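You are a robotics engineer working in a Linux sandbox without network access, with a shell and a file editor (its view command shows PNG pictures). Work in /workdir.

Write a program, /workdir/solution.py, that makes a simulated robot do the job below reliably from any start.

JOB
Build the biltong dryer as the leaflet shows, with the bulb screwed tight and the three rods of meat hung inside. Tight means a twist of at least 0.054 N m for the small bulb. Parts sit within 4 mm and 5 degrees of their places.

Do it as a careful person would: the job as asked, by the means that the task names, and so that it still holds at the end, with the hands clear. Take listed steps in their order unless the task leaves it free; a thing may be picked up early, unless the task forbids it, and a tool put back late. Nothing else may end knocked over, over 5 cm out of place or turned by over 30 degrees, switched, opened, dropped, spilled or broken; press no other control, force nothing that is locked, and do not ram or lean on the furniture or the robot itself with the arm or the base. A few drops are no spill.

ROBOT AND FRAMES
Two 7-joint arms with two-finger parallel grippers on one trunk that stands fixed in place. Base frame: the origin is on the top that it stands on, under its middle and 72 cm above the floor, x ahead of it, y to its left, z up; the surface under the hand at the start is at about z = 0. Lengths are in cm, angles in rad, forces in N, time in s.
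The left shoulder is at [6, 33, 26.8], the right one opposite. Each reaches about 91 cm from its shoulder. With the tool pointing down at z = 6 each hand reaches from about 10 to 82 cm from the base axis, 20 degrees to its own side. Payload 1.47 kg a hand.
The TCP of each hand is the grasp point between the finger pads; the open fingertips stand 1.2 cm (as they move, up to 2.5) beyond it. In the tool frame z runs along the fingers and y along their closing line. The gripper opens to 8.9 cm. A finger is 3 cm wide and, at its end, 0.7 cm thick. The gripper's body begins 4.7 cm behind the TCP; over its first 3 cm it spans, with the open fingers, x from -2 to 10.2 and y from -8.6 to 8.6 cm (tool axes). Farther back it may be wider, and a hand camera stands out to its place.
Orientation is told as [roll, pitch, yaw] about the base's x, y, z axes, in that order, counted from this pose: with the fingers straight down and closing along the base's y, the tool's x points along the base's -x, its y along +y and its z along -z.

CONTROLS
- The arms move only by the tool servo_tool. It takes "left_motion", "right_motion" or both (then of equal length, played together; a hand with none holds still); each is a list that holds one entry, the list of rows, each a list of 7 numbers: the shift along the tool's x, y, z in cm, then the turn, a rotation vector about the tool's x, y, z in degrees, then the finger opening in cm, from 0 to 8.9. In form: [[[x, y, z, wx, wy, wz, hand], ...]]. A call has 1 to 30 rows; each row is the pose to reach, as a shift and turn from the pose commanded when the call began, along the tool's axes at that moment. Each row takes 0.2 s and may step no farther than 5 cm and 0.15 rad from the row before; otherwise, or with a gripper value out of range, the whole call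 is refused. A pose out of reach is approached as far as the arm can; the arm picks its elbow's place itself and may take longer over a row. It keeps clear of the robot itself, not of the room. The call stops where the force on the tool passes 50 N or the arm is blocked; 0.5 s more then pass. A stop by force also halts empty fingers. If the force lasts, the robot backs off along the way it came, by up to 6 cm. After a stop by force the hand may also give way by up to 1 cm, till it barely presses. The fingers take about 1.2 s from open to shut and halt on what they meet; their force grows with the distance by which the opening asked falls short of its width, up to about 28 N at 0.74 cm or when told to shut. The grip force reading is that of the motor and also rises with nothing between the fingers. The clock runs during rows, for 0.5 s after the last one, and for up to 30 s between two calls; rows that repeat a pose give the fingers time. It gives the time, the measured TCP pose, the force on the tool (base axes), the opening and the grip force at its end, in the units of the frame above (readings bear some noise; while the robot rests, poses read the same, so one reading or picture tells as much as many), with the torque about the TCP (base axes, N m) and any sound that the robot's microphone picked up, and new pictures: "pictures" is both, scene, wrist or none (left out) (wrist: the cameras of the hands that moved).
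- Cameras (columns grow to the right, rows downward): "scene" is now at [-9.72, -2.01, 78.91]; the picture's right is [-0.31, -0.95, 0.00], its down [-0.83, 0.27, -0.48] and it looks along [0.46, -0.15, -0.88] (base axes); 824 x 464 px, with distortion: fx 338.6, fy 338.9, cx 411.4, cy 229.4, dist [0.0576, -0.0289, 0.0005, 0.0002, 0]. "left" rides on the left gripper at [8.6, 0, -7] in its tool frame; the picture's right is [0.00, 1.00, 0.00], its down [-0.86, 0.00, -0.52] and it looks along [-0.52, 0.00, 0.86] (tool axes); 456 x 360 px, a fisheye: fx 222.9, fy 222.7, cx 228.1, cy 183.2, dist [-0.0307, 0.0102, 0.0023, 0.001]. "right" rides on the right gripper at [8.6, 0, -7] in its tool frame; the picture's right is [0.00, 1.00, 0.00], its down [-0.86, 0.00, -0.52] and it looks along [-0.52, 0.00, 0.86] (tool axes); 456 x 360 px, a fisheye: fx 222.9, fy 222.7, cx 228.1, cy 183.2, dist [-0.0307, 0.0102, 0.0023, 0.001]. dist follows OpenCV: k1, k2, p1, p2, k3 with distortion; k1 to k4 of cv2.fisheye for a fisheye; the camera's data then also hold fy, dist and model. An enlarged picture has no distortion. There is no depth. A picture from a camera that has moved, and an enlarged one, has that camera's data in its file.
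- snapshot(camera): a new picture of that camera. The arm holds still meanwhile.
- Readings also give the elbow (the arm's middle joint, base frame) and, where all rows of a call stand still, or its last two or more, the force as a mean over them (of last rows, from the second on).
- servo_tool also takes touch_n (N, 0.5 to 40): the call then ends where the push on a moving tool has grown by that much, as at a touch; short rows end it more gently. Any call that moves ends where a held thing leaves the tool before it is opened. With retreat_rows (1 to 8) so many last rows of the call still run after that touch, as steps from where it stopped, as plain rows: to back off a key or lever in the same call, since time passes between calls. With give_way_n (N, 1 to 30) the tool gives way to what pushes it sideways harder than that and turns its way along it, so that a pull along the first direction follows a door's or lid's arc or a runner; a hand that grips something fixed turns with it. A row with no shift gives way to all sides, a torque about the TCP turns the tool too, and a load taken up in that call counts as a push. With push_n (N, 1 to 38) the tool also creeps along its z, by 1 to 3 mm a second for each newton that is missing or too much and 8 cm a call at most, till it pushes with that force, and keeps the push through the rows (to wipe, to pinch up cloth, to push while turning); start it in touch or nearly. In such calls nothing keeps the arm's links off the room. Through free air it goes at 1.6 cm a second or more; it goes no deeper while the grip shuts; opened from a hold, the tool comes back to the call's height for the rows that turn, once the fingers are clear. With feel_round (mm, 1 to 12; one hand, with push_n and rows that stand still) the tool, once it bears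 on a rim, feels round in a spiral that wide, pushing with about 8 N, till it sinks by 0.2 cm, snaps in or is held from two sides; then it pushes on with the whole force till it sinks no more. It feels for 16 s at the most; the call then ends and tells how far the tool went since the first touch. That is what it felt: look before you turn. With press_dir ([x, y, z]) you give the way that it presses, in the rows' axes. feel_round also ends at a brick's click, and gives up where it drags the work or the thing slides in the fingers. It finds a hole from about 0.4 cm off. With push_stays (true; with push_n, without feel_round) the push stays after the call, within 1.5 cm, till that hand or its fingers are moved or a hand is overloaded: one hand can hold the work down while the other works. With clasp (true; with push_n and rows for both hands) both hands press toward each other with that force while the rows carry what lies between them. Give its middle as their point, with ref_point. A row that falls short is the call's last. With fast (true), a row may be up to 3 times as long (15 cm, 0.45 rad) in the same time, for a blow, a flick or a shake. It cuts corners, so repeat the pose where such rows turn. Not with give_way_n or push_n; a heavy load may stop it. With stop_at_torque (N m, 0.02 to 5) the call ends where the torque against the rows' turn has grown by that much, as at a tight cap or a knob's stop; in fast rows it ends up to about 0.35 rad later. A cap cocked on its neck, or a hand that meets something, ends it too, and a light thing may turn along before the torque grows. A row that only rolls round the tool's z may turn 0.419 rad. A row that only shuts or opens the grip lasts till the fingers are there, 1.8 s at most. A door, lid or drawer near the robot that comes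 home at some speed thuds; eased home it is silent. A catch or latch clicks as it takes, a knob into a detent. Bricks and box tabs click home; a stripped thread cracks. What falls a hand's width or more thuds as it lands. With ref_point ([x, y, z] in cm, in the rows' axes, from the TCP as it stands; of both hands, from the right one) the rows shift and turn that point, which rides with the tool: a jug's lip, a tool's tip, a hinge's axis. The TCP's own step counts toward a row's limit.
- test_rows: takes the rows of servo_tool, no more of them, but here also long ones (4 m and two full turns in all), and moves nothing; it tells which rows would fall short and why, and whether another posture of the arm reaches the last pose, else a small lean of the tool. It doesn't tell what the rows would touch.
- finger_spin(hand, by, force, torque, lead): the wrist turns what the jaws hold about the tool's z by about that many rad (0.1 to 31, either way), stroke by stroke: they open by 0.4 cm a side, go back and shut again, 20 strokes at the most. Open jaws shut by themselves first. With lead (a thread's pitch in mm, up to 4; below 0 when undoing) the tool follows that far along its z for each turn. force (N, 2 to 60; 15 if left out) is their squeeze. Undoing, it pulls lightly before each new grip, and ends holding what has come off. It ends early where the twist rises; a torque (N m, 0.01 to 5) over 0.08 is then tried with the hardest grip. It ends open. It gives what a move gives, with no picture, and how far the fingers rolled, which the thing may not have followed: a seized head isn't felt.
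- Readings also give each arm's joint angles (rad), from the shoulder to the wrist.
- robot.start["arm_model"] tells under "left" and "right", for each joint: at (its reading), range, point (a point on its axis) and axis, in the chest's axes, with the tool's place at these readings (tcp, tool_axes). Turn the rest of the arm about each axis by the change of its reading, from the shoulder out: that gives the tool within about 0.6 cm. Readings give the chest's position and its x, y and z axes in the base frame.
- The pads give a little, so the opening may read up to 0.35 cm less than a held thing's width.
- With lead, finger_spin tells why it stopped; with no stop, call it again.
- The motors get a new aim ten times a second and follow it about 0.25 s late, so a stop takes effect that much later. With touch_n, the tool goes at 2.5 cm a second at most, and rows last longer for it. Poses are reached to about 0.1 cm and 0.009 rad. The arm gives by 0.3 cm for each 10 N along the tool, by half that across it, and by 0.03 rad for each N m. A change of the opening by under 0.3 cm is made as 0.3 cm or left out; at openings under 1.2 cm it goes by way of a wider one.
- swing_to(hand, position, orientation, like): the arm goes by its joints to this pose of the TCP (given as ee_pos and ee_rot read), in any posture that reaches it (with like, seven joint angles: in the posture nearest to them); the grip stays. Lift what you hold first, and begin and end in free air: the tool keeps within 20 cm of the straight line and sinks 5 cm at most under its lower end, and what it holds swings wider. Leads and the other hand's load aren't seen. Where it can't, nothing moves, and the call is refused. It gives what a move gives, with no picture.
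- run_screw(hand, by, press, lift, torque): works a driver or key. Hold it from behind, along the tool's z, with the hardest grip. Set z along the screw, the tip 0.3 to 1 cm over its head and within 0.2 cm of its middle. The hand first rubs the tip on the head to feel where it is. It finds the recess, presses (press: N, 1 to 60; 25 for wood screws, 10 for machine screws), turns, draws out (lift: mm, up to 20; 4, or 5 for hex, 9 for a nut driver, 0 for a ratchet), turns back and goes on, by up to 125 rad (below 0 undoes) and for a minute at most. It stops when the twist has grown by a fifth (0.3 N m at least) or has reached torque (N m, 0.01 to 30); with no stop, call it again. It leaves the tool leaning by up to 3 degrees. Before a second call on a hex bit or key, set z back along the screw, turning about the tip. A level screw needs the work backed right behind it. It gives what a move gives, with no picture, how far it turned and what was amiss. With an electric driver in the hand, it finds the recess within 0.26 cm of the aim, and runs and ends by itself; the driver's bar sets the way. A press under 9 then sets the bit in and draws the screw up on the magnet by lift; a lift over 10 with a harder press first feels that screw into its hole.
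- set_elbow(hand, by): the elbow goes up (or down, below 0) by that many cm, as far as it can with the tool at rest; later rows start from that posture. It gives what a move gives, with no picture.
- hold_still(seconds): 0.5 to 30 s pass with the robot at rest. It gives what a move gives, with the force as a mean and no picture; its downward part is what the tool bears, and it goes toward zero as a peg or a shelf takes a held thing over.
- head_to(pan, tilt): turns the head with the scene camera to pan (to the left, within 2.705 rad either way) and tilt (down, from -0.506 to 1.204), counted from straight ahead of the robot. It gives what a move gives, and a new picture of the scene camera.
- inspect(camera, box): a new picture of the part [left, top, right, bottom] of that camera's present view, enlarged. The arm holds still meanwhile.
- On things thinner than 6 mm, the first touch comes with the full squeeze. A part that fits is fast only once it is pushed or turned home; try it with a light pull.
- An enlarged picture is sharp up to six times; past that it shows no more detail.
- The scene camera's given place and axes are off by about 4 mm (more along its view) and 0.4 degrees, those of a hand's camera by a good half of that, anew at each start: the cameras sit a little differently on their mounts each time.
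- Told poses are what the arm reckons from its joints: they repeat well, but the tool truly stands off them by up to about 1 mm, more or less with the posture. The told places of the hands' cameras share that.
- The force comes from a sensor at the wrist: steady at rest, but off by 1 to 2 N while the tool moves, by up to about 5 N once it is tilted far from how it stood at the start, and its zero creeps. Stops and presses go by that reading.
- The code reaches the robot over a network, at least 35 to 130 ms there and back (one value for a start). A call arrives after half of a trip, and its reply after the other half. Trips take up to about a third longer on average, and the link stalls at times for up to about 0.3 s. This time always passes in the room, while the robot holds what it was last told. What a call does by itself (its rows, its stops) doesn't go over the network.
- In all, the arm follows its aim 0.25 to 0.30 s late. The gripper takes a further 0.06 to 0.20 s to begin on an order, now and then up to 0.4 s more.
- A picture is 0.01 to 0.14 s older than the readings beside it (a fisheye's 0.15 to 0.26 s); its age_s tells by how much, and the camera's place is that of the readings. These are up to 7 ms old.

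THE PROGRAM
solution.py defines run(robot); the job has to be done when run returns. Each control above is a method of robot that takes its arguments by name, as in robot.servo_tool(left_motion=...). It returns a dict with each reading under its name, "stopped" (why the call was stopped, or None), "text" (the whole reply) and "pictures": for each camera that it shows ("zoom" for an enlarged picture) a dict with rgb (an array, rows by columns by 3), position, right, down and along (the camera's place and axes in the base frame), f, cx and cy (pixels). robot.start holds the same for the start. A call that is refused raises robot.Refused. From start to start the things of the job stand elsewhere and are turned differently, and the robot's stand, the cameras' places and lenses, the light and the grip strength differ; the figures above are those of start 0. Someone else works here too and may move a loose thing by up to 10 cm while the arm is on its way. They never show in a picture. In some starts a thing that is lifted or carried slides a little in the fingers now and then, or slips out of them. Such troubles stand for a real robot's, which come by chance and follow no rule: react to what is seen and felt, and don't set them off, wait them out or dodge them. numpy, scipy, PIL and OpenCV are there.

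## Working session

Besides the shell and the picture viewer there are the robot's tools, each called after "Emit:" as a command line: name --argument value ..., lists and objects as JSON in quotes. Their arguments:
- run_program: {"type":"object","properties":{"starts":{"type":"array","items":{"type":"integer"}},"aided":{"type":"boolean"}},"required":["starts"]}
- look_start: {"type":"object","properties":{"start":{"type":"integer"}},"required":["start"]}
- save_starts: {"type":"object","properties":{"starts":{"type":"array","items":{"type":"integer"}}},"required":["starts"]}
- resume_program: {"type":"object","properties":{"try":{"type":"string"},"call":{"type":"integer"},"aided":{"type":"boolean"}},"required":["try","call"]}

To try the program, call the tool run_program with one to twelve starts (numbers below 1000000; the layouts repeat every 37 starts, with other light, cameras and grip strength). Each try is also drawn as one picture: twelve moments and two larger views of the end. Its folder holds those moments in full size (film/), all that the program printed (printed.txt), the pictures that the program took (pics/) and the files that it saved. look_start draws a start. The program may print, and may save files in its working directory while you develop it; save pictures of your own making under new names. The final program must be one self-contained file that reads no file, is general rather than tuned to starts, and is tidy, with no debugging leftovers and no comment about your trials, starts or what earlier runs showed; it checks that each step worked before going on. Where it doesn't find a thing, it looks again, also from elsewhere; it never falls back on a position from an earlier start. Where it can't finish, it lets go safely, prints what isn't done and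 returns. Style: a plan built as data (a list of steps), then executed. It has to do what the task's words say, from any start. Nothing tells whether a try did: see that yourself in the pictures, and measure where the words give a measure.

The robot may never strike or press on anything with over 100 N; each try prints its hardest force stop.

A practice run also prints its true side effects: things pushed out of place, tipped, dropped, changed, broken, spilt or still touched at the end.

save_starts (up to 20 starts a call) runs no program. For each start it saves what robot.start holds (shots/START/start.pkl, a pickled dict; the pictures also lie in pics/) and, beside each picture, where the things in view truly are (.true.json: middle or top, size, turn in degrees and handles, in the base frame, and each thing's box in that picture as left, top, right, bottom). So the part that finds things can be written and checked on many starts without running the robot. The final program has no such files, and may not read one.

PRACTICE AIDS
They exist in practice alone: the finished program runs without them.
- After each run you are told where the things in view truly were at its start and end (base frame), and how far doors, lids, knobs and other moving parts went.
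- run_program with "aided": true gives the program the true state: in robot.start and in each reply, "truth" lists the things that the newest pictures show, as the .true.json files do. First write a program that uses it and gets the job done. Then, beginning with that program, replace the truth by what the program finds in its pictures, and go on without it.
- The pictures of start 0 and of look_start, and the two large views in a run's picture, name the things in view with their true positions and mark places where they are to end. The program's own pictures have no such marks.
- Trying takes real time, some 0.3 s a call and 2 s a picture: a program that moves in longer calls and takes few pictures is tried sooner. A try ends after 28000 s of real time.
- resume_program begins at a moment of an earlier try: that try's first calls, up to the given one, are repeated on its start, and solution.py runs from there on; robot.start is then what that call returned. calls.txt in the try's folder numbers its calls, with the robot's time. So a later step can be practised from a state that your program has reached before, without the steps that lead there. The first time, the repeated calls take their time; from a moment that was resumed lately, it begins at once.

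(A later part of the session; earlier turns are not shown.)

```bash
cd /workdir; cat src/60_build.py
```

```text
# ---------------------------------------------------------------- building

HOVER = 8.0
TOUCH = 4.0
# Shares of a thing's edges that a fit has to find, and by how much it has to beat the expected one.
PLAIN, SURE, LIKELY, DOUBT = 0.62, 0.45, 0.3, 0.06
SLIDES = ((0, 0), (2, 0), (0.6, 0.3), (0.6, -0.3), (0.6, 0.6), (0.6, -0.6))
FOOT_ROOM = 9.5
HELD = (0.5, 0.04, 0.5, 0.01, 0.1, 0.01)
STEADY = (0.05, 0.05, 0.02, 0.001, 0.001, 0.003)
ATTEMPTS = 8
NUDGES = ((0, 0), (0, 0), (0, 0.15), (0, -0.15), (0.1, 0), (-0.1, 0), (0.12, 0.15), (-0.12, -0.15),
          (0.12, -0.15), (-0.12, 0.15), (0, 0.3), (0, -0.3), (0.22, 0), (-0.22, 0))


@dataclass
class Move:
    """grip is the tool's pose in the thing's axes; likeness is how the thing is to be turned in its place."""
    step: Step
    thing: Thing
    hand: Hand
    hold: Hold
    grip: np.ndarray
    likeness: np.ndarray = None
    origin: np.ndarray = None

    @property
    def taking(self):
        return self.thing.pose @ self.grip

    @property
    def hover(self):
        return self.taking @ shift(z=-HOVER)

    def bulk(self):
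        """Points of the hand and its load, in the tool's axes."""
        return np.vstack([gripper_skin(self.hold.width), apply(inverse(self.grip), self.thing.shape.skin)])


class Builder(Bench):
    def __init__(self, robot):
        super().__init__(robot)
        self.carried = None

    def goal(self, step):
        """The part's place, as the thing that takes it really stands."""
        return self.all(step.host)[0].pose @ step.place

    def nearest_first(self, thing):
        return sorted(self.hands, key=lambda hand: hand.outward * (self.base.pose[1, 3] - thing.pose[1, 3]))

    def options(self, step, thing, hand):
        """The hand's ways to take the thing and to put it in, the easiest and roomiest first."""
        hold = UNDERSIDES[thing.kind] if upside_down(thing.pose) else HOLDS[thing.kind]
        goal, obstacles, known = shift(z=step.short) @ self.goal(step), self.obstacles(hand, thing), {}

        def cost(pose, opening):
            key = (opening, *pose.round(2).ravel())
            if key not in known:
                known[key] = hand.strain(pose)
                over = [moved for back in (1, 3, 5, HOVER) for moved in (pose @ shift(z=-back), shift(z=back) @ pose)]
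                for poses, weight in (([pose], 0.7), (over, 1.5)):
                    if known[key] < math.inf:
                        gap = clearance(gripper_skin(opening), poses, obstacles, 1.5)
                        known[key] += weight * (1.5 - gap) ** 2 if gap > -0.1 else math.inf
            return known[key]

        rated = []
        for own_cost, grip in hold.grips:
            taking = thing.pose @ grip
            own_cost += sum(separation(grip, tried, 4) < 2 for tried in thing.tried_grips)
            if cost(taking, hold.opening) < math.inf:
                own_cost += 8 * (0.5 - clearance(gripper_skin(hold.width), [taking], obstacles, 0.5))
                ends = [(goal @ likeness @ grip, likeness) for likeness in thing.kind.likenesses()]
                costs = [(cost(end, hold.release) + 0.05 * abs(hand.polar(end)[3] - hand.polar(taking)[3]), likeness)
                         for end, likeness in ends]
                placing_cost, likeness = min(costs, key=lambda entry: entry[0])
                rating = own_cost + cost(taking, hold.opening) + placing_cost
                rated.append((rating, Move(step, thing, hand, hold, grip, likeness)))
        return [move for rating, move in sorted(rated, key=lambda entry: entry[0]) if rating < math.inf]

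    def above(self, move, height):
        """The tool's pose that holds the part so high over its place."""
        return shift(z=height) @ self.goal(move.step) @ move.likeness @ move.grip

    def height(self, move):
        return (move.hand.pose @ inverse(move.grip))[2, 3] - self.goal(move.step)[2, 3]

    def choose(self, step, thing):
        """A move that the arm can make from beginning to end."""
        for hand in [self.other(self.carried.hand)] if self.carried else self.nearest_first(thing):
            if not self.carried:
                self.park(self.other(hand))
            if hand.wound:
                self.park(hand)
            for move in self.options(step, thing, hand)[:40]:
                coming = next(self.ways(hand, move.hover, gripper_skin(move.hold.opening), self.obstacles(hand)), None)
                goings = self.routes(hand, move.taking, self.above(move, step.entry + 1.2), move.bulk(),
                                     self.obstacles(hand, thing))
                if coming and any(hand.reaches([*coming, *going, self.above(move, 0)]) for going in goings):
                    return move
                print('   option refused', hand.side, bool(coming), where(move.taking @ inverse(DOWN)))  #DBG
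        thing.lost = True
        raise Mishap(f'neither hand can take the {thing.kind.name} to its place')

    def examine(self, thing, pictures, span, starts=()):
        """Fits the thing and its riders to close pictures, also from other starts. Returns the fit's support."""
        fits = []
        for start in (thing.pose, *starts):
            seen = thing.whole()
            seen.suppose(start)
            fits.append((locate(seen, pictures, (span, span, 0, 0, 0, 0), self.scenery(*thing.group)), seen.pose))
        share, pose = max(fits, key=lambda fit: fit[0])
        print('   examine', thing.kind.name, ' '.join('%.2f' % f[0] for f in fits), where(thing.pose), '->', where(pose), pictures[-1].number)  #DBG
        if share > LIKELY:
            thing.move_to(pose)
        return share

    def close_up(self, camera, *things):
        return self.take(camera, np.vstack([thing.corners + margin for thing in things for margin in (-1.0, 1.0)]))

    def find_again(self, thing):
        """Looks for a thing that is not where it was: round about, and all over if that fails or keeps misleading.
        A thing that has been in the fingers may have fallen over, and a round one may have rolled far."""
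        (x, y), hand = thing.pose[:2, 3], self.nearest_first(thing)[0]
        pictures = [self.take(hand.camera), self.take(self.scene)]
        safe_height, self.safe_height = self.safe_height, max(self.safe_height, OVER_PARTS)
        self.park(self.other(hand))
        for bearing in np.array([0, 2, -2, 1, -1, 3, -3, 4]) * PI / 4:
            view = hand.viewpoint((x, y, 0), bearing, 1.2, 41)
            if len(pictures) < 5 and hand.strain(view) < math.inf and self.visit(hand, view):
                pictures.append(self.take(hand.camera))
        self.park(hand)
        pictures.append(self.take(self.scene))
        around, landings = ((x - 18, x + 18), (y - 18, y + 18)), self.landings(thing) if thing.handled else ()
        if not (len(thing.guesses) % 3 < 2 and self.seek(thing, pictures, around, landings)):
            pictures = self.tour(FIRST_VIEWS + MORE_VIEWS)[1] + pictures
            if not self.seek(thing, pictures, TABLE, () if thing.kind.turns else landings):
                raise GiveUp(f'the {thing.kind.name} is nowhere to be seen')
        thing.guesses.append(thing.pose)
        self.safe_height = safe_height

    def close_in(self, move, sure):
        """Goes down to the thing, looking on the way. Returns whether it lay as expected and nothing was met."""
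        hand, thing, expected = move.hand, move.thing, move.thing.pose
        own, scene = self.close_up(hand.camera, thing), self.close_up(self.scene, thing.holder or thing)
        scene.slack = Estimate(np.eye(4), SLACK)
        if thing.holder:
            share = min(self.examine(thing.holder, [self.take(hand.camera), scene], 1.0),
                        self.examine(thing, [own], 0.3))
        else:
            x, y = (expected @ thing.kind.top)[:2, 3]
            starts = [shift(x, y, z) @ turn(z=heading(expected)) for z in (0, MAT) if expected[2, 2] > 0.7]
            if thing.handled and not (thing.kind.turns or self.carried):
                starts.append(expected @ thing.kind.flip)
            share = self.examine(thing, [scene, own], 1.0, starts)
        if share < sure or alignment(expected, thing.pose) < 0:
            return False
        if not hand.line(move.taking @ shift(z=-4.5), 0.5, touch_n=TOUCH):
            return False
        near = self.close_up(hand.camera, thing)
        self.examine(thing, [own, near], 0.3)
        print('   near %.2f' % support(thing, [near], self.scenery(thing))[0])  #DBG
        return support(thing, [near], self.scenery(thing))[0] > LIKELY and hand.line(move.taking, 0.5, touch_n=TOUCH)

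    def pick_up(self, step, thing):
        sure = LIKELY if thing.lost else SURE
        move = self.choose(step, thing)
        hand, hold = move.hand, move.hold
        thing.tried_grips.append(move.grip)
        print('  take', hand.side, where(move.taking @ inverse(DOWN)), 'put', where(self.above(move, 0) @ inverse(DOWN)))  #DBG
        hand.opening, thing.lost = hold.opening, True
        if not self.visit(hand, move.hover):
            raise Mishap('the hand was stopped on its way')
        expected = thing.pose
        if self.close_in(move, sure):
            hand.grip(0.0)
            thing.handled = True
            say(hand, '   gripped')  #DBG
            seen = self.examine(copy.copy(thing), [self.close_up(hand.camera, thing)], 0.5) > LIKELY
            if seen and -0.25 < hand.width - hold.width < 0.35:
                move.origin, thing.lost, thing.guesses, self.carried = thing.pose, False, [], move
                self.draw_clear(move)
                return move
            hand.grip(hold.opening)
        elif self.met_bottom(move):
            thing.pose = thing.pose @ thing.kind.flip
        say(hand, '   failed')  #DBG
        hand.line(hand.aim @ shift(z=-5))
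        thing.lost = alignment(expected, thing.pose) > 0
        trouble = 'was not where it had been' if thing.lost else 'lies the other way up'
        raise Mishap(f'the {thing.kind.name} {trouble}')

    def draw_clear(self, move):
        """Draws a thing that lies at the foot of the arm away from there, where it would catch when lifted."""
        outwards = min(apply(move.thing.pose, move.thing.shape.skin)[:, :2] - move.hand.shoulder, key=np.linalg.norm)
        lacking = FOOT_ROOM - np.linalg.norm(outwards)
        if lacking > 0:
            self.carry(move, shift(*lacking * unit(outwards), 0.8) @ move.hand.aim, 0.5, touch_n=TOUCH)
            say(move.hand, '   drawn %.1f' % lacking)  #DBG

    def met_bottom(self, move):
        """Whether a finger that was to go into a fallen dish has been stopped at the height of its rim."""
        return (move.hold is HOLDS[DISH] and move.thing.handled and not self.carried
                and bool(move.hand.reply['stopped']) and 1.1 < distance(move.hand.pose, move.taking) < 2.7)

    def turn_over(self, step, thing):
        """One hand takes the thing by its underside and holds it out sideways; the other takes it from there."""
        sideways = shift(*HANDOVER) @ turn(x=self.nearest_first(thing)[0].outward * PI / 2)
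        offer = self.pick_up(Step('hold it out', thing.kind, inverse(self.base.pose) @ sideways, 0, 0), thing)
        if not self.carry_to(offer, self.above(offer, 0)):
            raise Mishap('the way to the other hand was blocked')
        move = self.pick_up(step, thing)
        move.origin = offer.origin @ thing.kind.flip
        offer.hand.grip(offer.hold.release)
        offer.hand.line(offer.hand.aim @ shift(z=-HOVER), 1.0)
        self.park(offer.hand)
        return move

    def track(self, move):
        """Notes where the load has got to, and that it is still in the fingers."""
        hand, thing = move.hand, move.thing
        thing.pose = hand.pose @ inverse(move.grip)
        if hand.width < max(0.4 * move.hold.width, move.hold.width - 0.5):
            print('SLIP', thing.kind.name, where(thing.pose), hand.reply['time_s'])  #DBG
            thing.lost, self.carried = np.linalg.norm(thing.pose[:2, 3] - move.origin[:2, 3]) > 4, None
            thing.pose = upright(shift(z=-thing.pose[2, 3]) @ thing.pose) if thing.lost else move.origin
            thing.ride(None)
            raise Mishap(f'the {thing.kind.name} slipped from the fingers')

    def carry(self, move, goal, step, **options):
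        """Moves the hand with its load straight to the goal, or as far as it gets."""
        move.hand.line(goal, step, **options)
        if move.hand.reply['stopped']: say(move.hand, '   stop')  #DBG
        self.track(move)

    def carry_to(self, move, goal):
        """Takes the load round whatever is in the way. Returns whether it got there."""
        arrived = self.travel(move.hand, goal, move.bulk(), self.obstacles(move.hand, move.thing))
        self.track(move)
        return arrived

    def bring(self, move, height, nudge=(0, 0), step=1.0):
        self.carry(move, shift(*self.base.pose[:2, :2] @ nudge) @ self.above(move, height), step, touch_n=TOUCH)

    def watch(self, *things):
        """Close pictures of the things from all three cameras."""
        pictures = [self.close_up(camera, *things) for camera in (*(hand.camera for hand in self.hands), self.scene)]
        for picture in pictures:
            picture.slack = Estimate(np.eye(4), SLACK)
        return pictures

    def follow_base(self, pictures):
        """Fits the dryer, as far as it is built, to the pictures. Returns whether it is still about where it was."""
        rest = self.scenery(*self.base.group)
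        for spans in ((0.6, 0.6, 0, 0, 0, 0), (2.5, 2.5, 0, 0, 0, 0.2)):
            dryer = self.base.whole()
            share = locate(dryer, pictures, spans, rest, 2, 4)
            print('   base %.2f' % share, where(dryer.pose))  #DBG
            if share > SURE + 0.1:
                break
        if share > SURE:
            self.base.move_to(dryer.pose)
        return share > SURE

    def fit_load(self, move, pictures):
        """Fits the part in the fingers; unless it plainly sits as it did, also as if it had slid or swung in them.
        Returns the support and the fitted body, whose pose is that of a tool that would hold it as before."""
        shape, fits = Shape(), []
        shape.include(move.thing.shape, inverse(move.grip))
        for slide, swing in SLIDES:
            held = Body(shape, move.hand.pose @ shift(z=slide) @ turn(y=swing), HELD)
            share = locate(held, pictures, (1.0, 0, 1.6, 0, 0.2, 0), self.scenery(move.thing))
            print('    load', slide, swing, '%.2f' % share, difference(move.hand.pose, held.pose))  #DBG
            fits.append((share - DOUBT * bool(fits), held))
            if fits[0][0] > PLAIN:
                break
        return max(fits, key=lambda fit: fit[0])

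    def sight(self, move):
        """Measures where the dryer stands and how the part sits in the fingers."""
        hand, thing = move.hand, move.thing
        pictures = self.watch(thing, *self.base.group)
        if not self.follow_base(pictures):
            self.base.lost = True
            raise Mishap('the base was not where it had been')
        share, held = self.fit_load(move, pictures)
        if share < LIKELY:
            raise Mishap(f'the {thing.kind.name} sits wrongly in the fingers')
        dryer = self.base.whole()
        dryer.doubt(STEADY)
        adjust([held, dryer], pictures, self.scenery(thing, *self.base.group))
        self.base.move_to(dryer.pose)
        print('   sight', where(self.base.pose), 'held %.2f' % share, difference(hand.pose, held.pose), ['%.2f' % support(held, [p], self.scenery(thing))[0] for p in pictures], pictures[0].number)  #DBG
        thing.pose = held.pose @ inverse(move.grip)
        move.grip = inverse(thing.pose) @ hand.pose
        if not thing.kind.turns:
            move.likeness = turn(z=heading(thing.pose) - heading(self.goal(move.step)))

    def put_in(self, move):
        step, hand = move.step, move.hand
        if not self.carry_to(move, self.above(move, step.entry + 1.2)):
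            raise Mishap('the way to the dryer was blocked')
        move.thing.ride(None)
        self.sight(move)
        if step.entry > step.mouth + 2:
            self.bring(move, step.entry + 0.5)
            self.bring(move, step.mouth + 1.2)
            self.sight(move)
        for nudge in NUDGES:
            self.bring(move, step.mouth + 0.5, nudge)
            self.bring(move, -0.3, nudge, 0.25)
            print('   lowered to %.2f' % self.height(move), nudge)  #DBG
            if self.height(move) < step.play:
                return
            self.carry(move, shift(z=max(1.0, step.mouth + 1.0 - self.height(move))) @ hand.aim, 1.0)
            self.sight(move)
        raise Mishap(f'the {move.thing.kind.name} does not go in')

    def screw(self, move):
        """Turns the bulb about a turn at a time, setting the hand back on its axis in between."""
        hand = move.hand
        hand.grip(move.hold.release)
        self.carried = None
        spot = apply(self.goal(move.step), (0, 0, self.height(move) + 3.0))
        hand.line(pinch(spot, move.hold.width, heading(hand.aim @ inverse(DOWN))))
        hand.follow(hand.sweep(hand.aim, pinch(spot, move.hold.width, hand.polar(hand.aim)[0] + PI)))
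        for _ in range(12):
            hand.raise_elbow()
            hand.line(tool_pose((*spot[:2], hand.aim[2, 3]), heading(hand.aim @ inverse(DOWN))))
            hand.read(self.robot.finger_spin(hand=hand.side, by=6.0, torque=move.step.twist, lead=2.8))
            hand.aim = hand.pose
            print('   spin', hand.reply['stopped'], hand.reply['fingers rolled'], where(hand.pose @ inverse(DOWN)), hand.joints, hand.reply['time_s'])  #DBG
            if 'torque asked for' in (hand.reply['stopped'] or '') and hand.reply['fingers rolled'] < 0.3:
                return
        self.let_go(move)
        raise GiveUp('the bulb does not get tight')

    def let_go(self, move):
        hand = move.hand
        hand.grip(move.hold.release)
        self.carried = None
        hand.line(hand.aim @ shift(z=-4), 1.0)
        hand.line(shift(z=5) @ hand.aim)

    def put_back(self):
        """Sets what a hand still holds down where it came from, or failing that on what lies under it."""
        move = self.carried
        height = max(HOVER, move.step.entry + 1.2)
        if not self.carry_to(move, shift(z=height) @ move.origin @ move.grip):
            height = move.thing.corners[:, 2].min()
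        self.carry(move, shift(z=-height) @ move.hand.aim, 0.5, touch_n=TOUCH)
        self.let_go(move)

    def sits(self, step, thing, sure):
        """Looks whether the part sits in its place."""
        pictures = self.watch(thing)
        self.follow_base(pictures)
        goal = thing.kind.nearest_alike(self.goal(step), thing.pose)
        placed = Body(thing.shape, goal, SEATED)
        as_planned = locate(placed, pictures, (0.3, 0.3, 0, 0, 0, 0), self.scenery(thing), hops=0)
        last, thing.pose = thing.pose, goal
        share = self.examine(thing, pictures, 0.5, [last])
        print('   planned %.2f' % as_planned, difference(goal, placed.pose))  #DBG
        if as_planned > share - DOUBT:
            thing.pose = placed.pose
        thing.lost = max(share, as_planned) < sure
        error = difference(goal, thing.pose)
        print('   placed', error)  #DBG
        if thing.lost:
            thing.pose = last
        elif np.linalg.norm(error[:3]) < 0.38 and error[2] < 0.26 and np.linalg.norm(error[3:5]) < 0.04:
            thing.pose = goal if step.snug else thing.pose
            return True
        return False

    def attempt(self, step, thing):
        """Clears up after the last attempt, if any, and puts the part in unless a second look shows that it is in."""
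        if self.carried:
            self.put_back()
        if self.base.lost:
            self.find_again(self.base)
            self.base.lost = False
        if thing.lost:
            self.find_again(thing.holder or thing)
        if distance(thing.pose, self.goal(step)) < 2:
            for hand in self.hands:
                self.park(hand)
            if self.sits(step, thing, SURE):
                return
        move = self.turn_over(step, thing) if upside_down(thing.pose) else self.pick_up(step, thing)
        self.put_in(move)
        if step.twist:
            self.screw(move)
        self.let_go(move)
        if not self.sits(step, thing, LIKELY):
            raise (GiveUp if step.twist else Mishap)(f'the {thing.kind.name} does not sit in its place')

    def perform(self, step):
        thing = next((thing for thing in self.all(step.kind) if not thing.built), None)
        if not thing:
            raise GiveUp(f'the {step.kind.name} is nowhere to be seen')
        for _ in range(ATTEMPTS):
            try:
                self.attempt(step, thing)
            except Mishap as mishap:
                print(f'{step.name}: {mishap}')
            else:
                thing.built = True
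                thing.ride(self.base)
                return
        raise GiveUp('too many attempts have failed')

    def stand_back(self):
        """Empties the hands and takes them out of the way."""
        actions = [self.put_back] if self.carried else []
        for action in actions + [functools.partial(self.park, hand) for hand in self.hands]:
            try:
                action()
            except (GiveUp, Mishap, self.robot.Refused) as trouble:
                print(trouble)
```

```bash
cd /workdir; cat src/00_head.py src/10_poses.py src/20_shapes.py src/25_gripper.py src/27_kit.py
```

```text
"""Builds the biltong dryer. Lengths are in cm, angles in rad, forces in N."""
import copy
import functools
import itertools
import math
from dataclasses import dataclass

import cv2
import numpy as np
from scipy import ndimage
from scipy.spatial import ConvexHull
from scipy.spatial.transform import Rotation

PI = math.pi
ROW_TURN = 0.14
OPEN = 8.9
PIXEL_ORIGIN = 0.25
FAINT_EDGE = 3.0
CLEAR_EDGE = 14.0


# ---------------------------------------------------------------- poses

def make_pose(position=(0, 0, 0), rotation=None):
    pose = np.eye(4)
    pose[:3, 3] = position
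    if rotation is not None:
        pose[:3, :3] = rotation
    return pose


def shift(x=0.0, y=0.0, z=0.0):
    return make_pose((x, y, z))


def turn(x=0.0, y=0.0, z=0.0):
    return make_pose(rotation=Rotation.from_rotvec((x, y, z)).as_matrix())


def inverse(pose):
    return np.linalg.inv(pose)


def apply(pose, points):
    return np.asarray(points, float) @ pose[:3, :3].T + pose[:3, 3]


def rotvec(pose):
    return Rotation.from_matrix(pose[:3, :3]).as_rotvec()


def nudged(pose, change):
    """The pose shifted by change[:3] and turned by change[3:], in its own axes."""
    return pose @ shift(*change[:3]) @ turn(*change[3:])


def difference(start, end):
    """The change that nudges start into end."""
    relative = inverse(start) @ end
    return np.r_[relative[:3, 3], rotvec(relative)]


def heading(pose):
    return math.atan2(pose[1, 0] - pose[0, 1], pose[0, 0] + pose[1, 1])


def tipped(pose):
    return pose[2, 2] < math.cos(0.1)


def upside_down(pose):
    return pose[2, 2] < -0.3


def upright(pose):
    return shift(*pose[:3, 3]) @ turn(z=heading(pose))


def wrap(angle):
    return (angle + PI) % (2 * PI) - PI


def unit(vectors):
    vectors = np.asarray(vectors, float)
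    return vectors / np.maximum(np.linalg.norm(vectors, axis=-1, keepdims=True), 1e-9)


def distance(a, b):
    return float(np.linalg.norm(a[:3, 3] - b[:3, 3]))


def separation(a, b, lever):
    """How far two poses are apart, a turn counting as at the end of that lever."""
    return float(np.linalg.norm(difference(a, b) * np.repeat((1, lever), 3)))


def alignment(a, b):
    """The cosine between the z axes of two poses."""
    return float(a[:3, 2] @ b[:3, 2])


DOWN = make_pose(rotation=np.diag([-1.0, 1.0, -1.0]))


def tool_pose(position, yaw=0.0, lean=0.0):
    """Fingers down, turned by yaw, then leant about the closing line (above 0 the camera's side rises)."""
    return shift(*position) @ turn(z=yaw) @ turn(y=lean) @ DOWN


def straight(start, end, step):
    """Poses along the straight way from start to end, at most step cm apart."""
    change = difference(start, end)
    count = max(1, math.ceil(max(np.linalg.norm(change[:3]) / step, np.linalg.norm(change[3:]) / ROW_TURN)))
    return [nudged(start, change * (k + 1) / count) for k in range(count)]


# ---------------------------------------------------------------- shapes

SIDEWAYS, INWARD, AWAY, DOWNWARD = (1, 0), (-1, 1), (-1, 0.15), (0, -1)
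WOOD, GREY, BLUE = (-0.5, -0.06), (-0.1, 0.06), (0.0, 0.4)


class Solid:
    """A convex lump, for hiding edges and for keeping clear."""

    def __init__(self, corners, glass=False):
        self.glass = glass
        hull = ConvexHull(np.asarray(corners, float))
        self.planes = np.unique(hull.equations.round(5), axis=0)
        self.corners = hull.points[hull.vertices]
        self.facets = hull.points[hull.simplices]
        self.middle = (hull.min_bound + hull.max_bound) / 2
        self.radius = float(np.linalg.norm(hull.points - self.middle, axis=1).max())

    def gap(self, points):
        return (points @ self.planes[:, :3].T + self.planes[:, 3]).max(axis=-1)

    def hides(self, points, eye):
        at_points = points @ self.planes[:, :3].T + self.planes[:, 3] + 0.02
        at_eye = self.planes[:, :3] @ eye + self.planes[:, 3] + 0.02
        slope = at_eye - at_points
        crossing = -at_points / np.where(np.abs(slope) < 1e-9, 1e-9, slope)
        enters = np.where(slope < 0, crossing, 0).max(axis=1)
        leaves = np.where(slope >= 0, crossing, 1).min(axis=1)
        return (np.maximum(enters, 0) < np.minimum(leaves, 1)) & (at_eye.max() > 0)

    def skin(self, spacing=1.0):
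        points = []
        for a, b, c in self.facets:
            count = math.ceil(max(map(np.linalg.norm, (b - a, c - a, c - b))) / (0.6 * spacing))
            steps = np.array([(i, j) for i in range(count + 1) for j in range(count + 1 - i)]) / count
            points.append(a + steps @ np.array([b - a, c - a]))
        points = np.vstack([self.corners] + points)
        return points[np.unique((points / spacing).round(), axis=0, return_index=True)[1]]


def rectangle(half_x, half_y, z, x=0.0, y=0.0, corner=0.0):
    """The corners of a level rectangle, anticlockwise, rounded off if asked."""
    points = []
    for quarter, (side_x, side_y) in enumerate(((1, 1), (-1, 1), (-1, -1), (1, -1))):
        for angle in (quarter + np.linspace(0, 1, 4 if corner else 1)) * PI / 2:
            points.append((x + side_x * (half_x - corner) + corner * math.cos(angle),
                           y + side_y * (half_y - corner) + corner * math.sin(angle), z))
    return points


def circle(radius, z, count=24):
    return [(radius * math.cos(a), radius * math.sin(a), z) for a in np.arange(count) * 2 * PI / count]


def block(half_x, half_y, low, high, x=0.0, y=0.0, glass=False):
    return Solid(rectangle(half_x, half_y, low, x, y) + rectangle(half_x, half_y, high, x, y), glass)


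class Shape:
    """A part's edges in short pieces, its round surfaces and its solids, in the part's own axes."""

    def __init__(self, piece=0.8):
        self.piece = piece
        self.pieces = np.zeros((0, 9))
        self.cones = []
        self.solids = []
        self.patches = []

    def cut(self, start, end):
        count = max(1, round(np.linalg.norm(np.subtract(end, start)) / self.piece))
        half = np.subtract(end, start) / count / 2
        return np.array([np.r_[start + half * (2 * k + 1), half] for k in range(count)])

    def line(self, start, end, facing=(0, 0, 0)):
        """An edge; with facing, it shows only from that side."""
        self.pieces = np.vstack([self.pieces, [np.r_[row, unit(facing)] for row in self.cut(start, end)]])

    def loop(self, points, facing=None):
        """A closed edge; facing is (outward, upward) for a level, anticlockwise one."""
        for start, end in zip(points, points[1:] + points[:1]):
            outward = unit(np.cross(np.subtract(end, start), (0, 0, 1)))
            self.line(start, end, facing[0] * outward + (0, 0, facing[1]) if facing else (0, 0, 0))

    def ring(self, radius, z, facing=None):
        self.loop(circle(radius * 1.008, z, 24 if radius > 1 else 12), facing)

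    def box(self, half_x, half_y, low, high, x=0.0, y=0.0):
        lower, upper = rectangle(half_x, half_y, low, x, y), rectangle(half_x, half_y, high, x, y)
        self.loop(lower, SIDEWAYS)
        self.loop(upper)
        for start, end in zip(lower, upper):
            self.line(start, end)
        self.solids.append(Solid(lower + upper))

    def lathe(self, *profile, frame=np.eye(4)):
        """A convex round body about the frame's z, from (radius, z) pairs."""
        self.cones += [(frame, *pair) for pair in zip(profile, profile[1:])]
        self.solids.append(Solid(apply(frame, [point for radius, z in profile for point in circle(radius, z, 20)])))

    def paint(self, tint, points):
        """Points of the upper side whose colour lies in that range from warm to cool."""
        self.patches += [(tint, point) for point in points]

    def include(self, other, pose):
        pieces = (other.pieces.reshape(-1, 3) @ pose[:3, :3].T).reshape(-1, 9)
        self.pieces = np.vstack([self.pieces, pieces + np.r_[pose[:3, 3], np.zeros(6)]])
        self.cones += [(pose @ frame, *ends) for frame, *ends in other.cones]
        self.patches += [(tint, apply(pose, point)) for tint, point in other.patches]
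        self.solids += [Solid(apply(pose, solid.corners), solid.glass) for solid in other.solids]

    def edges(self, eye):
        """Middles and half spans of the pieces and outlines that face an eye."""
        facing = self.pieces[:, 6:]
        shows = ((unit(eye - self.pieces[:, :3]) * facing).sum(axis=1) > 0.12) | ~facing.any(axis=1)
        found = [self.pieces[shows, :6]]
        for frame, (r0, z0), (r1, z1) in self.cones:
            x, y, z = apply(inverse(frame), eye)
            cosine = (r0 + (r1 - r0) * (z - z0) / (z1 - z0)) / max(math.hypot(x, y), 1e-6)
            for side in (-1, 1) if abs(cosine) < 1 else ():
                spoke = frame @ turn(z=math.atan2(y, x) + side * math.acos(cosine))
                found.append(self.cut(*apply(spoke, [(r0, 0, z0), (r1, 0, z1)])))
        found = np.vstack(found)
        return found[:, :3], found[:, 3:]

    def skin(self):
        return np.vstack([solid.skin() for solid in self.solids])

    def corners(self):
        return np.vstack([solid.corners for solid in self.solids])

def prism(half_x, outline):
    """A solid from an outline in y and z."""
    return Solid([(x, y, z) for x in (-half_x, half_x) for y, z in outline])


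def finger_reach(opening):
    """How far the fingertips stand beyond the TCP."""
    return math.sqrt(5.5 ** 2 - (opening / 2 - 0.9) ** 2) - 3.0


@functools.cache
def gripper_solids(opening):
    """The two pads, then the rest of the hand, in the tool's axes."""
    pad, tip = opening / 2, finger_reach(opening)
    solids = [prism(1.55, [(side * (pad + y), tip + z) for y, z in ((0, 0), (0.7, 0), (0.8, -3.8), (0, -3.8))])
              for side in (-1, 1)]
    for side in (-1, 1):
        rib = ((0.7, -0.6), (1.2, -1.3), (1.8, -3.7), (3.3, -5.8), (0.7, -5.8))
        elbow = ((pad + 0.5, tip - 4.2), (pad + 3.3, tip - 5.8), (pad + 4.1, tip - 7.6), (4.0, -10.0), (1.5, -7.6))
        solids += [prism(0.8, [(side * (pad + y), tip + z) for y, z in rib]),
                   prism(1.5, [(side * y, z) for y, z in elbow])]
    solids.append(Solid(rectangle(2.2, 3.5, -4.7) + rectangle(2.6, 5.5, -8) + rectangle(3.8, 5.5, -15, corner=2)))
    solids.append(block(1.15, 1.5, -11.9, -8.1, x=-4.55))
    solids.append(block(1.6, 1.6, -9.6, -5.6, x=9.0))
    solids.append(block(3.5, 1.6, -13, -9, x=6.5))
    solids.append(Solid(circle(5, -15, 12) + circle(5.5, -28, 12)))
    return solids


@functools.cache
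def gripper_skin(opening):
    solids = gripper_solids(opening)
    fine = solids[:3] + solids[4:5]
    return np.vstack([solid.skin(0.5) for solid in fine] + [solid.skin(1.2) for solid in solids[3:]])


def clearance(points, poses, obstacles, enough=3.0, too_little=0.0):
    """The least gap between points that ride through the poses and the obstacles, up to enough."""
    least = enough
    for pose in poses:
        moved = apply(pose, points)
        low, high = moved.min(axis=0), moved.max(axis=0)
        for place, solid, bounds in obstacles:
            if (bounds[0] - least < high).all() and (bounds[1] + least > low).all():
                near = moved[((moved > bounds[0] - least) & (moved < bounds[1] + least)).all(axis=1)]
                if len(near):
                    least = min(least, solid.gap(apply(place, near)).min())
        if least < too_little:
            break
    return least


def as_obstacles(placed):
    corners = [apply(pose, solid.corners) for pose, solid in placed]
    return [(inverse(pose), solid, (points.min(axis=0), points.max(axis=0)))
            for (pose, solid), points in zip(placed, corners)]

# ---------------------------------------------------------------- the kit's parts, each standing on z = 0

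MAT = 0.7
DECK = 2.4
POCKET_Y, SLOT_Y, GROOVE, NOTCH = 6.8, 11.51, 5.5, 3.2
BOARD_TOP, NOTCH_DEPTH = 14.8, 1.4


def base_shape():
    shape = Shape(1.0)
    shape.box(7.58, 13.4, 0.1, DECK)
    shape.solids = [block(7.58, 13.4, 0, DECK - 0.25)]
    for side in (-1, 1):
        for y, half_x, half_y in ((POCKET_Y, 4.575, 2.875), (SLOT_Y, 6.55, 0.635)):
            shape.loop(rectangle(half_x + 0.2, half_y + 0.2, DECK, y=side * y))
            shape.loop(rectangle(half_x, half_y, DECK - 0.22, y=side * y), INWARD)
    shape.lathe((2.22, DECK), (2.22, 2.8), (2.08, 3.0))
    shape.lathe((1.3, 3.0), (1.3, 4.4))
    for radius, z, facing in ((2.22, DECK, SIDEWAYS), (2.22, 2.8, None), (1.3, 4.4, None), (0.84, 4.4, None)):
        shape.ring(radius, z, facing)
    shape.paint(WOOD, rectangle(6, 2, DECK))
    shape.paint(GREY, circle(1.6, DECK + 0.6, 4))
    return shape


def bulb_shape():
    shape = Shape(0.4)
    shape.lathe((0.25, 0), (0.68, 0.3), (0.68, 1.35))
    shape.lathe((0.88, 1.35), (1.28, 2.05), (1.28, 3.85), (0.63, 4.9))
    for radius, z, facing in ((1.28, 2.05, SIDEWAYS), (1.28, 3.85, AWAY), (0.63, 4.9, (-1, -0.3))):
        shape.ring(radius, z, facing)
    shape.paint(GREY, circle(0.7, 4.0, 4))
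    return shape


def guard_shape():
    shape = Shape(0.7)
    shape.lathe((2.57, 0), (2.57, 6.1), (2.28, 6.6))
    for radius, z, facing in ((2.57, 0, DOWNWARD), (2.4, 0, DOWNWARD), (2.57, 0.1, SIDEWAYS), (2.57, 1.2, SIDEWAYS),
                              (2.57, 5.62, SIDEWAYS), (2.28, 6.6, None)):
        shape.ring(radius, z, facing)
    shape.paint(GREY, circle(1.0, 2.0, 3) + circle(1.2, 3.5, 4) + circle(1.2, 5.0, 4))
    return shape


def dish_shape():
    shape = Shape(0.8)
    shape.loop(rectangle(4.3, 2.6, 0, corner=0.6), (-1, -0.3))
    shape.loop(rectangle(4.5, 2.8, 0.4, corner=0.78), SIDEWAYS)
    shape.loop(rectangle(4.5, 2.8, 2.6, corner=0.78))
    shape.loop(rectangle(4.3, 2.6, 2.6, corner=0.58))
    shape.paint(GREY, rectangle(3.5, 1.8, 2.6) + rectangle(1.2, 1.8, 2.6))
    shape.solids = [block(4.3, 2.6, 0, 0.2), block(4.3, 2.6, 0.2, 2.6, glass=True)]
    for side in (-1, 1):
        shape.solids += [block(4.2, 0.1, 0, 2.6, y=side * 2.7), block(0.1, 2.5, 0, 2.6, x=side * 4.4)]
    return shape


def board_shape():
    """Its grooves face -x."""
    shape, top, seat = Shape(0.7), BOARD_TOP, BOARD_TOP - NOTCH_DEPTH
    for side in (-1, 1):
        inner, near, far, end = (side * y for y in (NOTCH + 0.74, GROOVE - 0.185, GROOVE + 0.185, 6.48))
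        shape.loop([(0.6, inner, top), (0.6, end, top), (-0.6, end, top), (-0.6, far, top), (-0.06, far, top),
                    (-0.06, near, top), (-0.6, near, top), (-0.6, inner, top)])
        shape.loop(rectangle(0.6, NOTCH / 2 - 0.74, top, y=side * NOTCH / 2))
        shape.solids += [block(0.6, NOTCH / 2 - 0.74, seat, top, y=side * NOTCH / 2),
                         block(0.6, abs(end - inner) / 2, seat, top, y=(end + inner) / 2)]
        for y in (near, far):
            shape.line((-0.6, y, 0), (-0.6, y, top), (-1, 0, 0))
        x = side * 0.6
        for y in (-6.48, 6.48):
            shape.line((x, y, 0), (x, y, top))
        for y in (-NOTCH, 0, NOTCH):
            notch = [(x, y + across, z) for across, z in ((-0.74, top), (-0.46, top - 0.45), (-0.46, seat),
                                                          (0.46, seat), (0.46, top - 0.45), (0.74, top))]
            for start, stop in zip(notch, notch[1:]):
                shape.line(start, stop, (side, 0, 0))
    shape.loop(rectangle(0.6, 6.48, 0), SIDEWAYS)
    shape.solids.append(block(0.6, 6.48, 0, seat))
    shape.paint(WOOD, [(0, y, top) for y in (-4.8, -1.6, 1.6, 4.8)])
    return shape


def pane_shape():
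    shape = Shape(1.0)
    shape.box(0.4, 10.66, 11.92, 13.4)
    for side in (-1, 1):
        for y, half in ((10.66, 0.4), (11.35, 0.15)):
            for x in np.linspace(-half, half, 5)[:-1]:
                shape.line((x, side * y, 13.4), (x + half / 2, side * y, 13.4))
        for x in (-0.15, 0.15):
            shape.line((x, side * 11.35, 0), (x, side * 11.35, 13.4), (0, side, 0))
        shape.line((0, side * 11.35, 0), (0, side * 11.35, 13.4), (0, -side, 0))
    shape.line((0, -11.35, 0), (0, 11.35, 0), (0, 0, 1))
    shape.paint(WOOD, [(0, y, 13.4) for y in (-9, -3, 3, 9)])
    shape.solids.append(block(0.15, 11.35, 0, 13.4, glass=True))
    return shape


ROD_AXIS = 9.6


def rod_shape():
    shape, frame = Shape(1.0), shift(z=ROD_AXIS) @ turn(x=PI / 2)
    shape.lathe((0.4, -12), (0.4, 12), frame=frame)
    for side in (-1, 1):
        for radius, y in ((0.4, 12), (0.5, 8.4), (0.5, 5.3)):
            shape.loop(list(apply(frame, circle(radius, side * y, 8))))
        shape.solids += [block(0.45, 0.95, 0, 8.0, y=side * y) for y in (5.3, 8.4)]
    shape.paint(GREY, [(0, y, ROD_AXIS) for y in (-9, -3, 3, 9)])
    return shape


def lid_shape():
    shape = Shape(1.0)
    shape.box(7.4, 13.0, 0, 1.6)
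    shape.lathe((2.75, 1.6), (2.75, 3.2))
    for radius, z, facing in ((2.75, 1.6, SIDEWAYS), (2.75, 3.2, None), (2.33, 3.2, None)):
        shape.ring(radius, z, facing)
    shape.paint(WOOD, rectangle(6, 11, 1.6) + rectangle(5, 4, 1.6))
    shape.paint((-0.1, 0.4), circle(2.2, 3.2, 8))
    return shape


def fan_shape():
    shape = Shape(0.7)
    shape.lathe((2.15, 0), (2.15, 1.35))
    shape.lathe((2.79, 1.35), (2.79, 2.85), (2.6, 3.0))
    for radius, z, facing in ((2.15, 0, SIDEWAYS), (2.15, 0, DOWNWARD), (2.79, 1.35, SIDEWAYS), (2.79, 1.35, DOWNWARD),
                              (2.79, 2.82, AWAY)):
        shape.ring(radius, z, facing)
    for radius in (2.42, 1.83, 1.4, 0.96, 0.57):
        shape.ring(radius, 3.0)
    shape.paint((-0.1, 0.15), circle(1.5, 3.0, 6))
    return shape


def rack_shape():
    shape = Shape(1.5)
    shape.box(16.2, 13.8, 0, MAT - 0.15)
    shape.box(8.45, 12.6, MAT - 0.15, 3.05, x=7.9)
    shape.solids.append(block(1.2, 1.2, MAT, 2.1, x=-4.4, y=-4.0))
    shape.paint(BLUE, rectangle(6, 12, MAT, x=-8) + rectangle(2, 6, MAT, x=-8) + rectangle(5, 10, 3.1, x=8))
    return shape


def stand_shape():
    shape = Shape(1.5)
    shape.box(16.25, 13.75, 0, MAT - 0.1, x=-0.15)
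    for side in (-1, 1):
        shape.box(6.15, 0.6, MAT - 0.1, 14.05, x=9.15, y=side * SLOT_Y)
    shape.paint(BLUE, rectangle(2.1, SLOT_Y, 14.2, x=9.2) + rectangle(5, 1.5, MAT, x=9.2) + rectangle(6, 9, MAT, x=-4))
    return shape


def leaflet_shape():
    shape = Shape(2.0)
    face = [(-9.6, 21.1, 0.2), (-9.6, -21.1, 0.2), (5.7, -21.1, 26.5), (5.7, 21.1, 26.5)]
    shape.loop(face)
    shape.paint(GREY, [(0.58 * z - 9.6, y, z) for z in (2, 13, 24) for y in range(-19, 20, 4)])
    shape.solids.append(Solid(face + rectangle(9.6, 21.1, 0)))
    return shape
```

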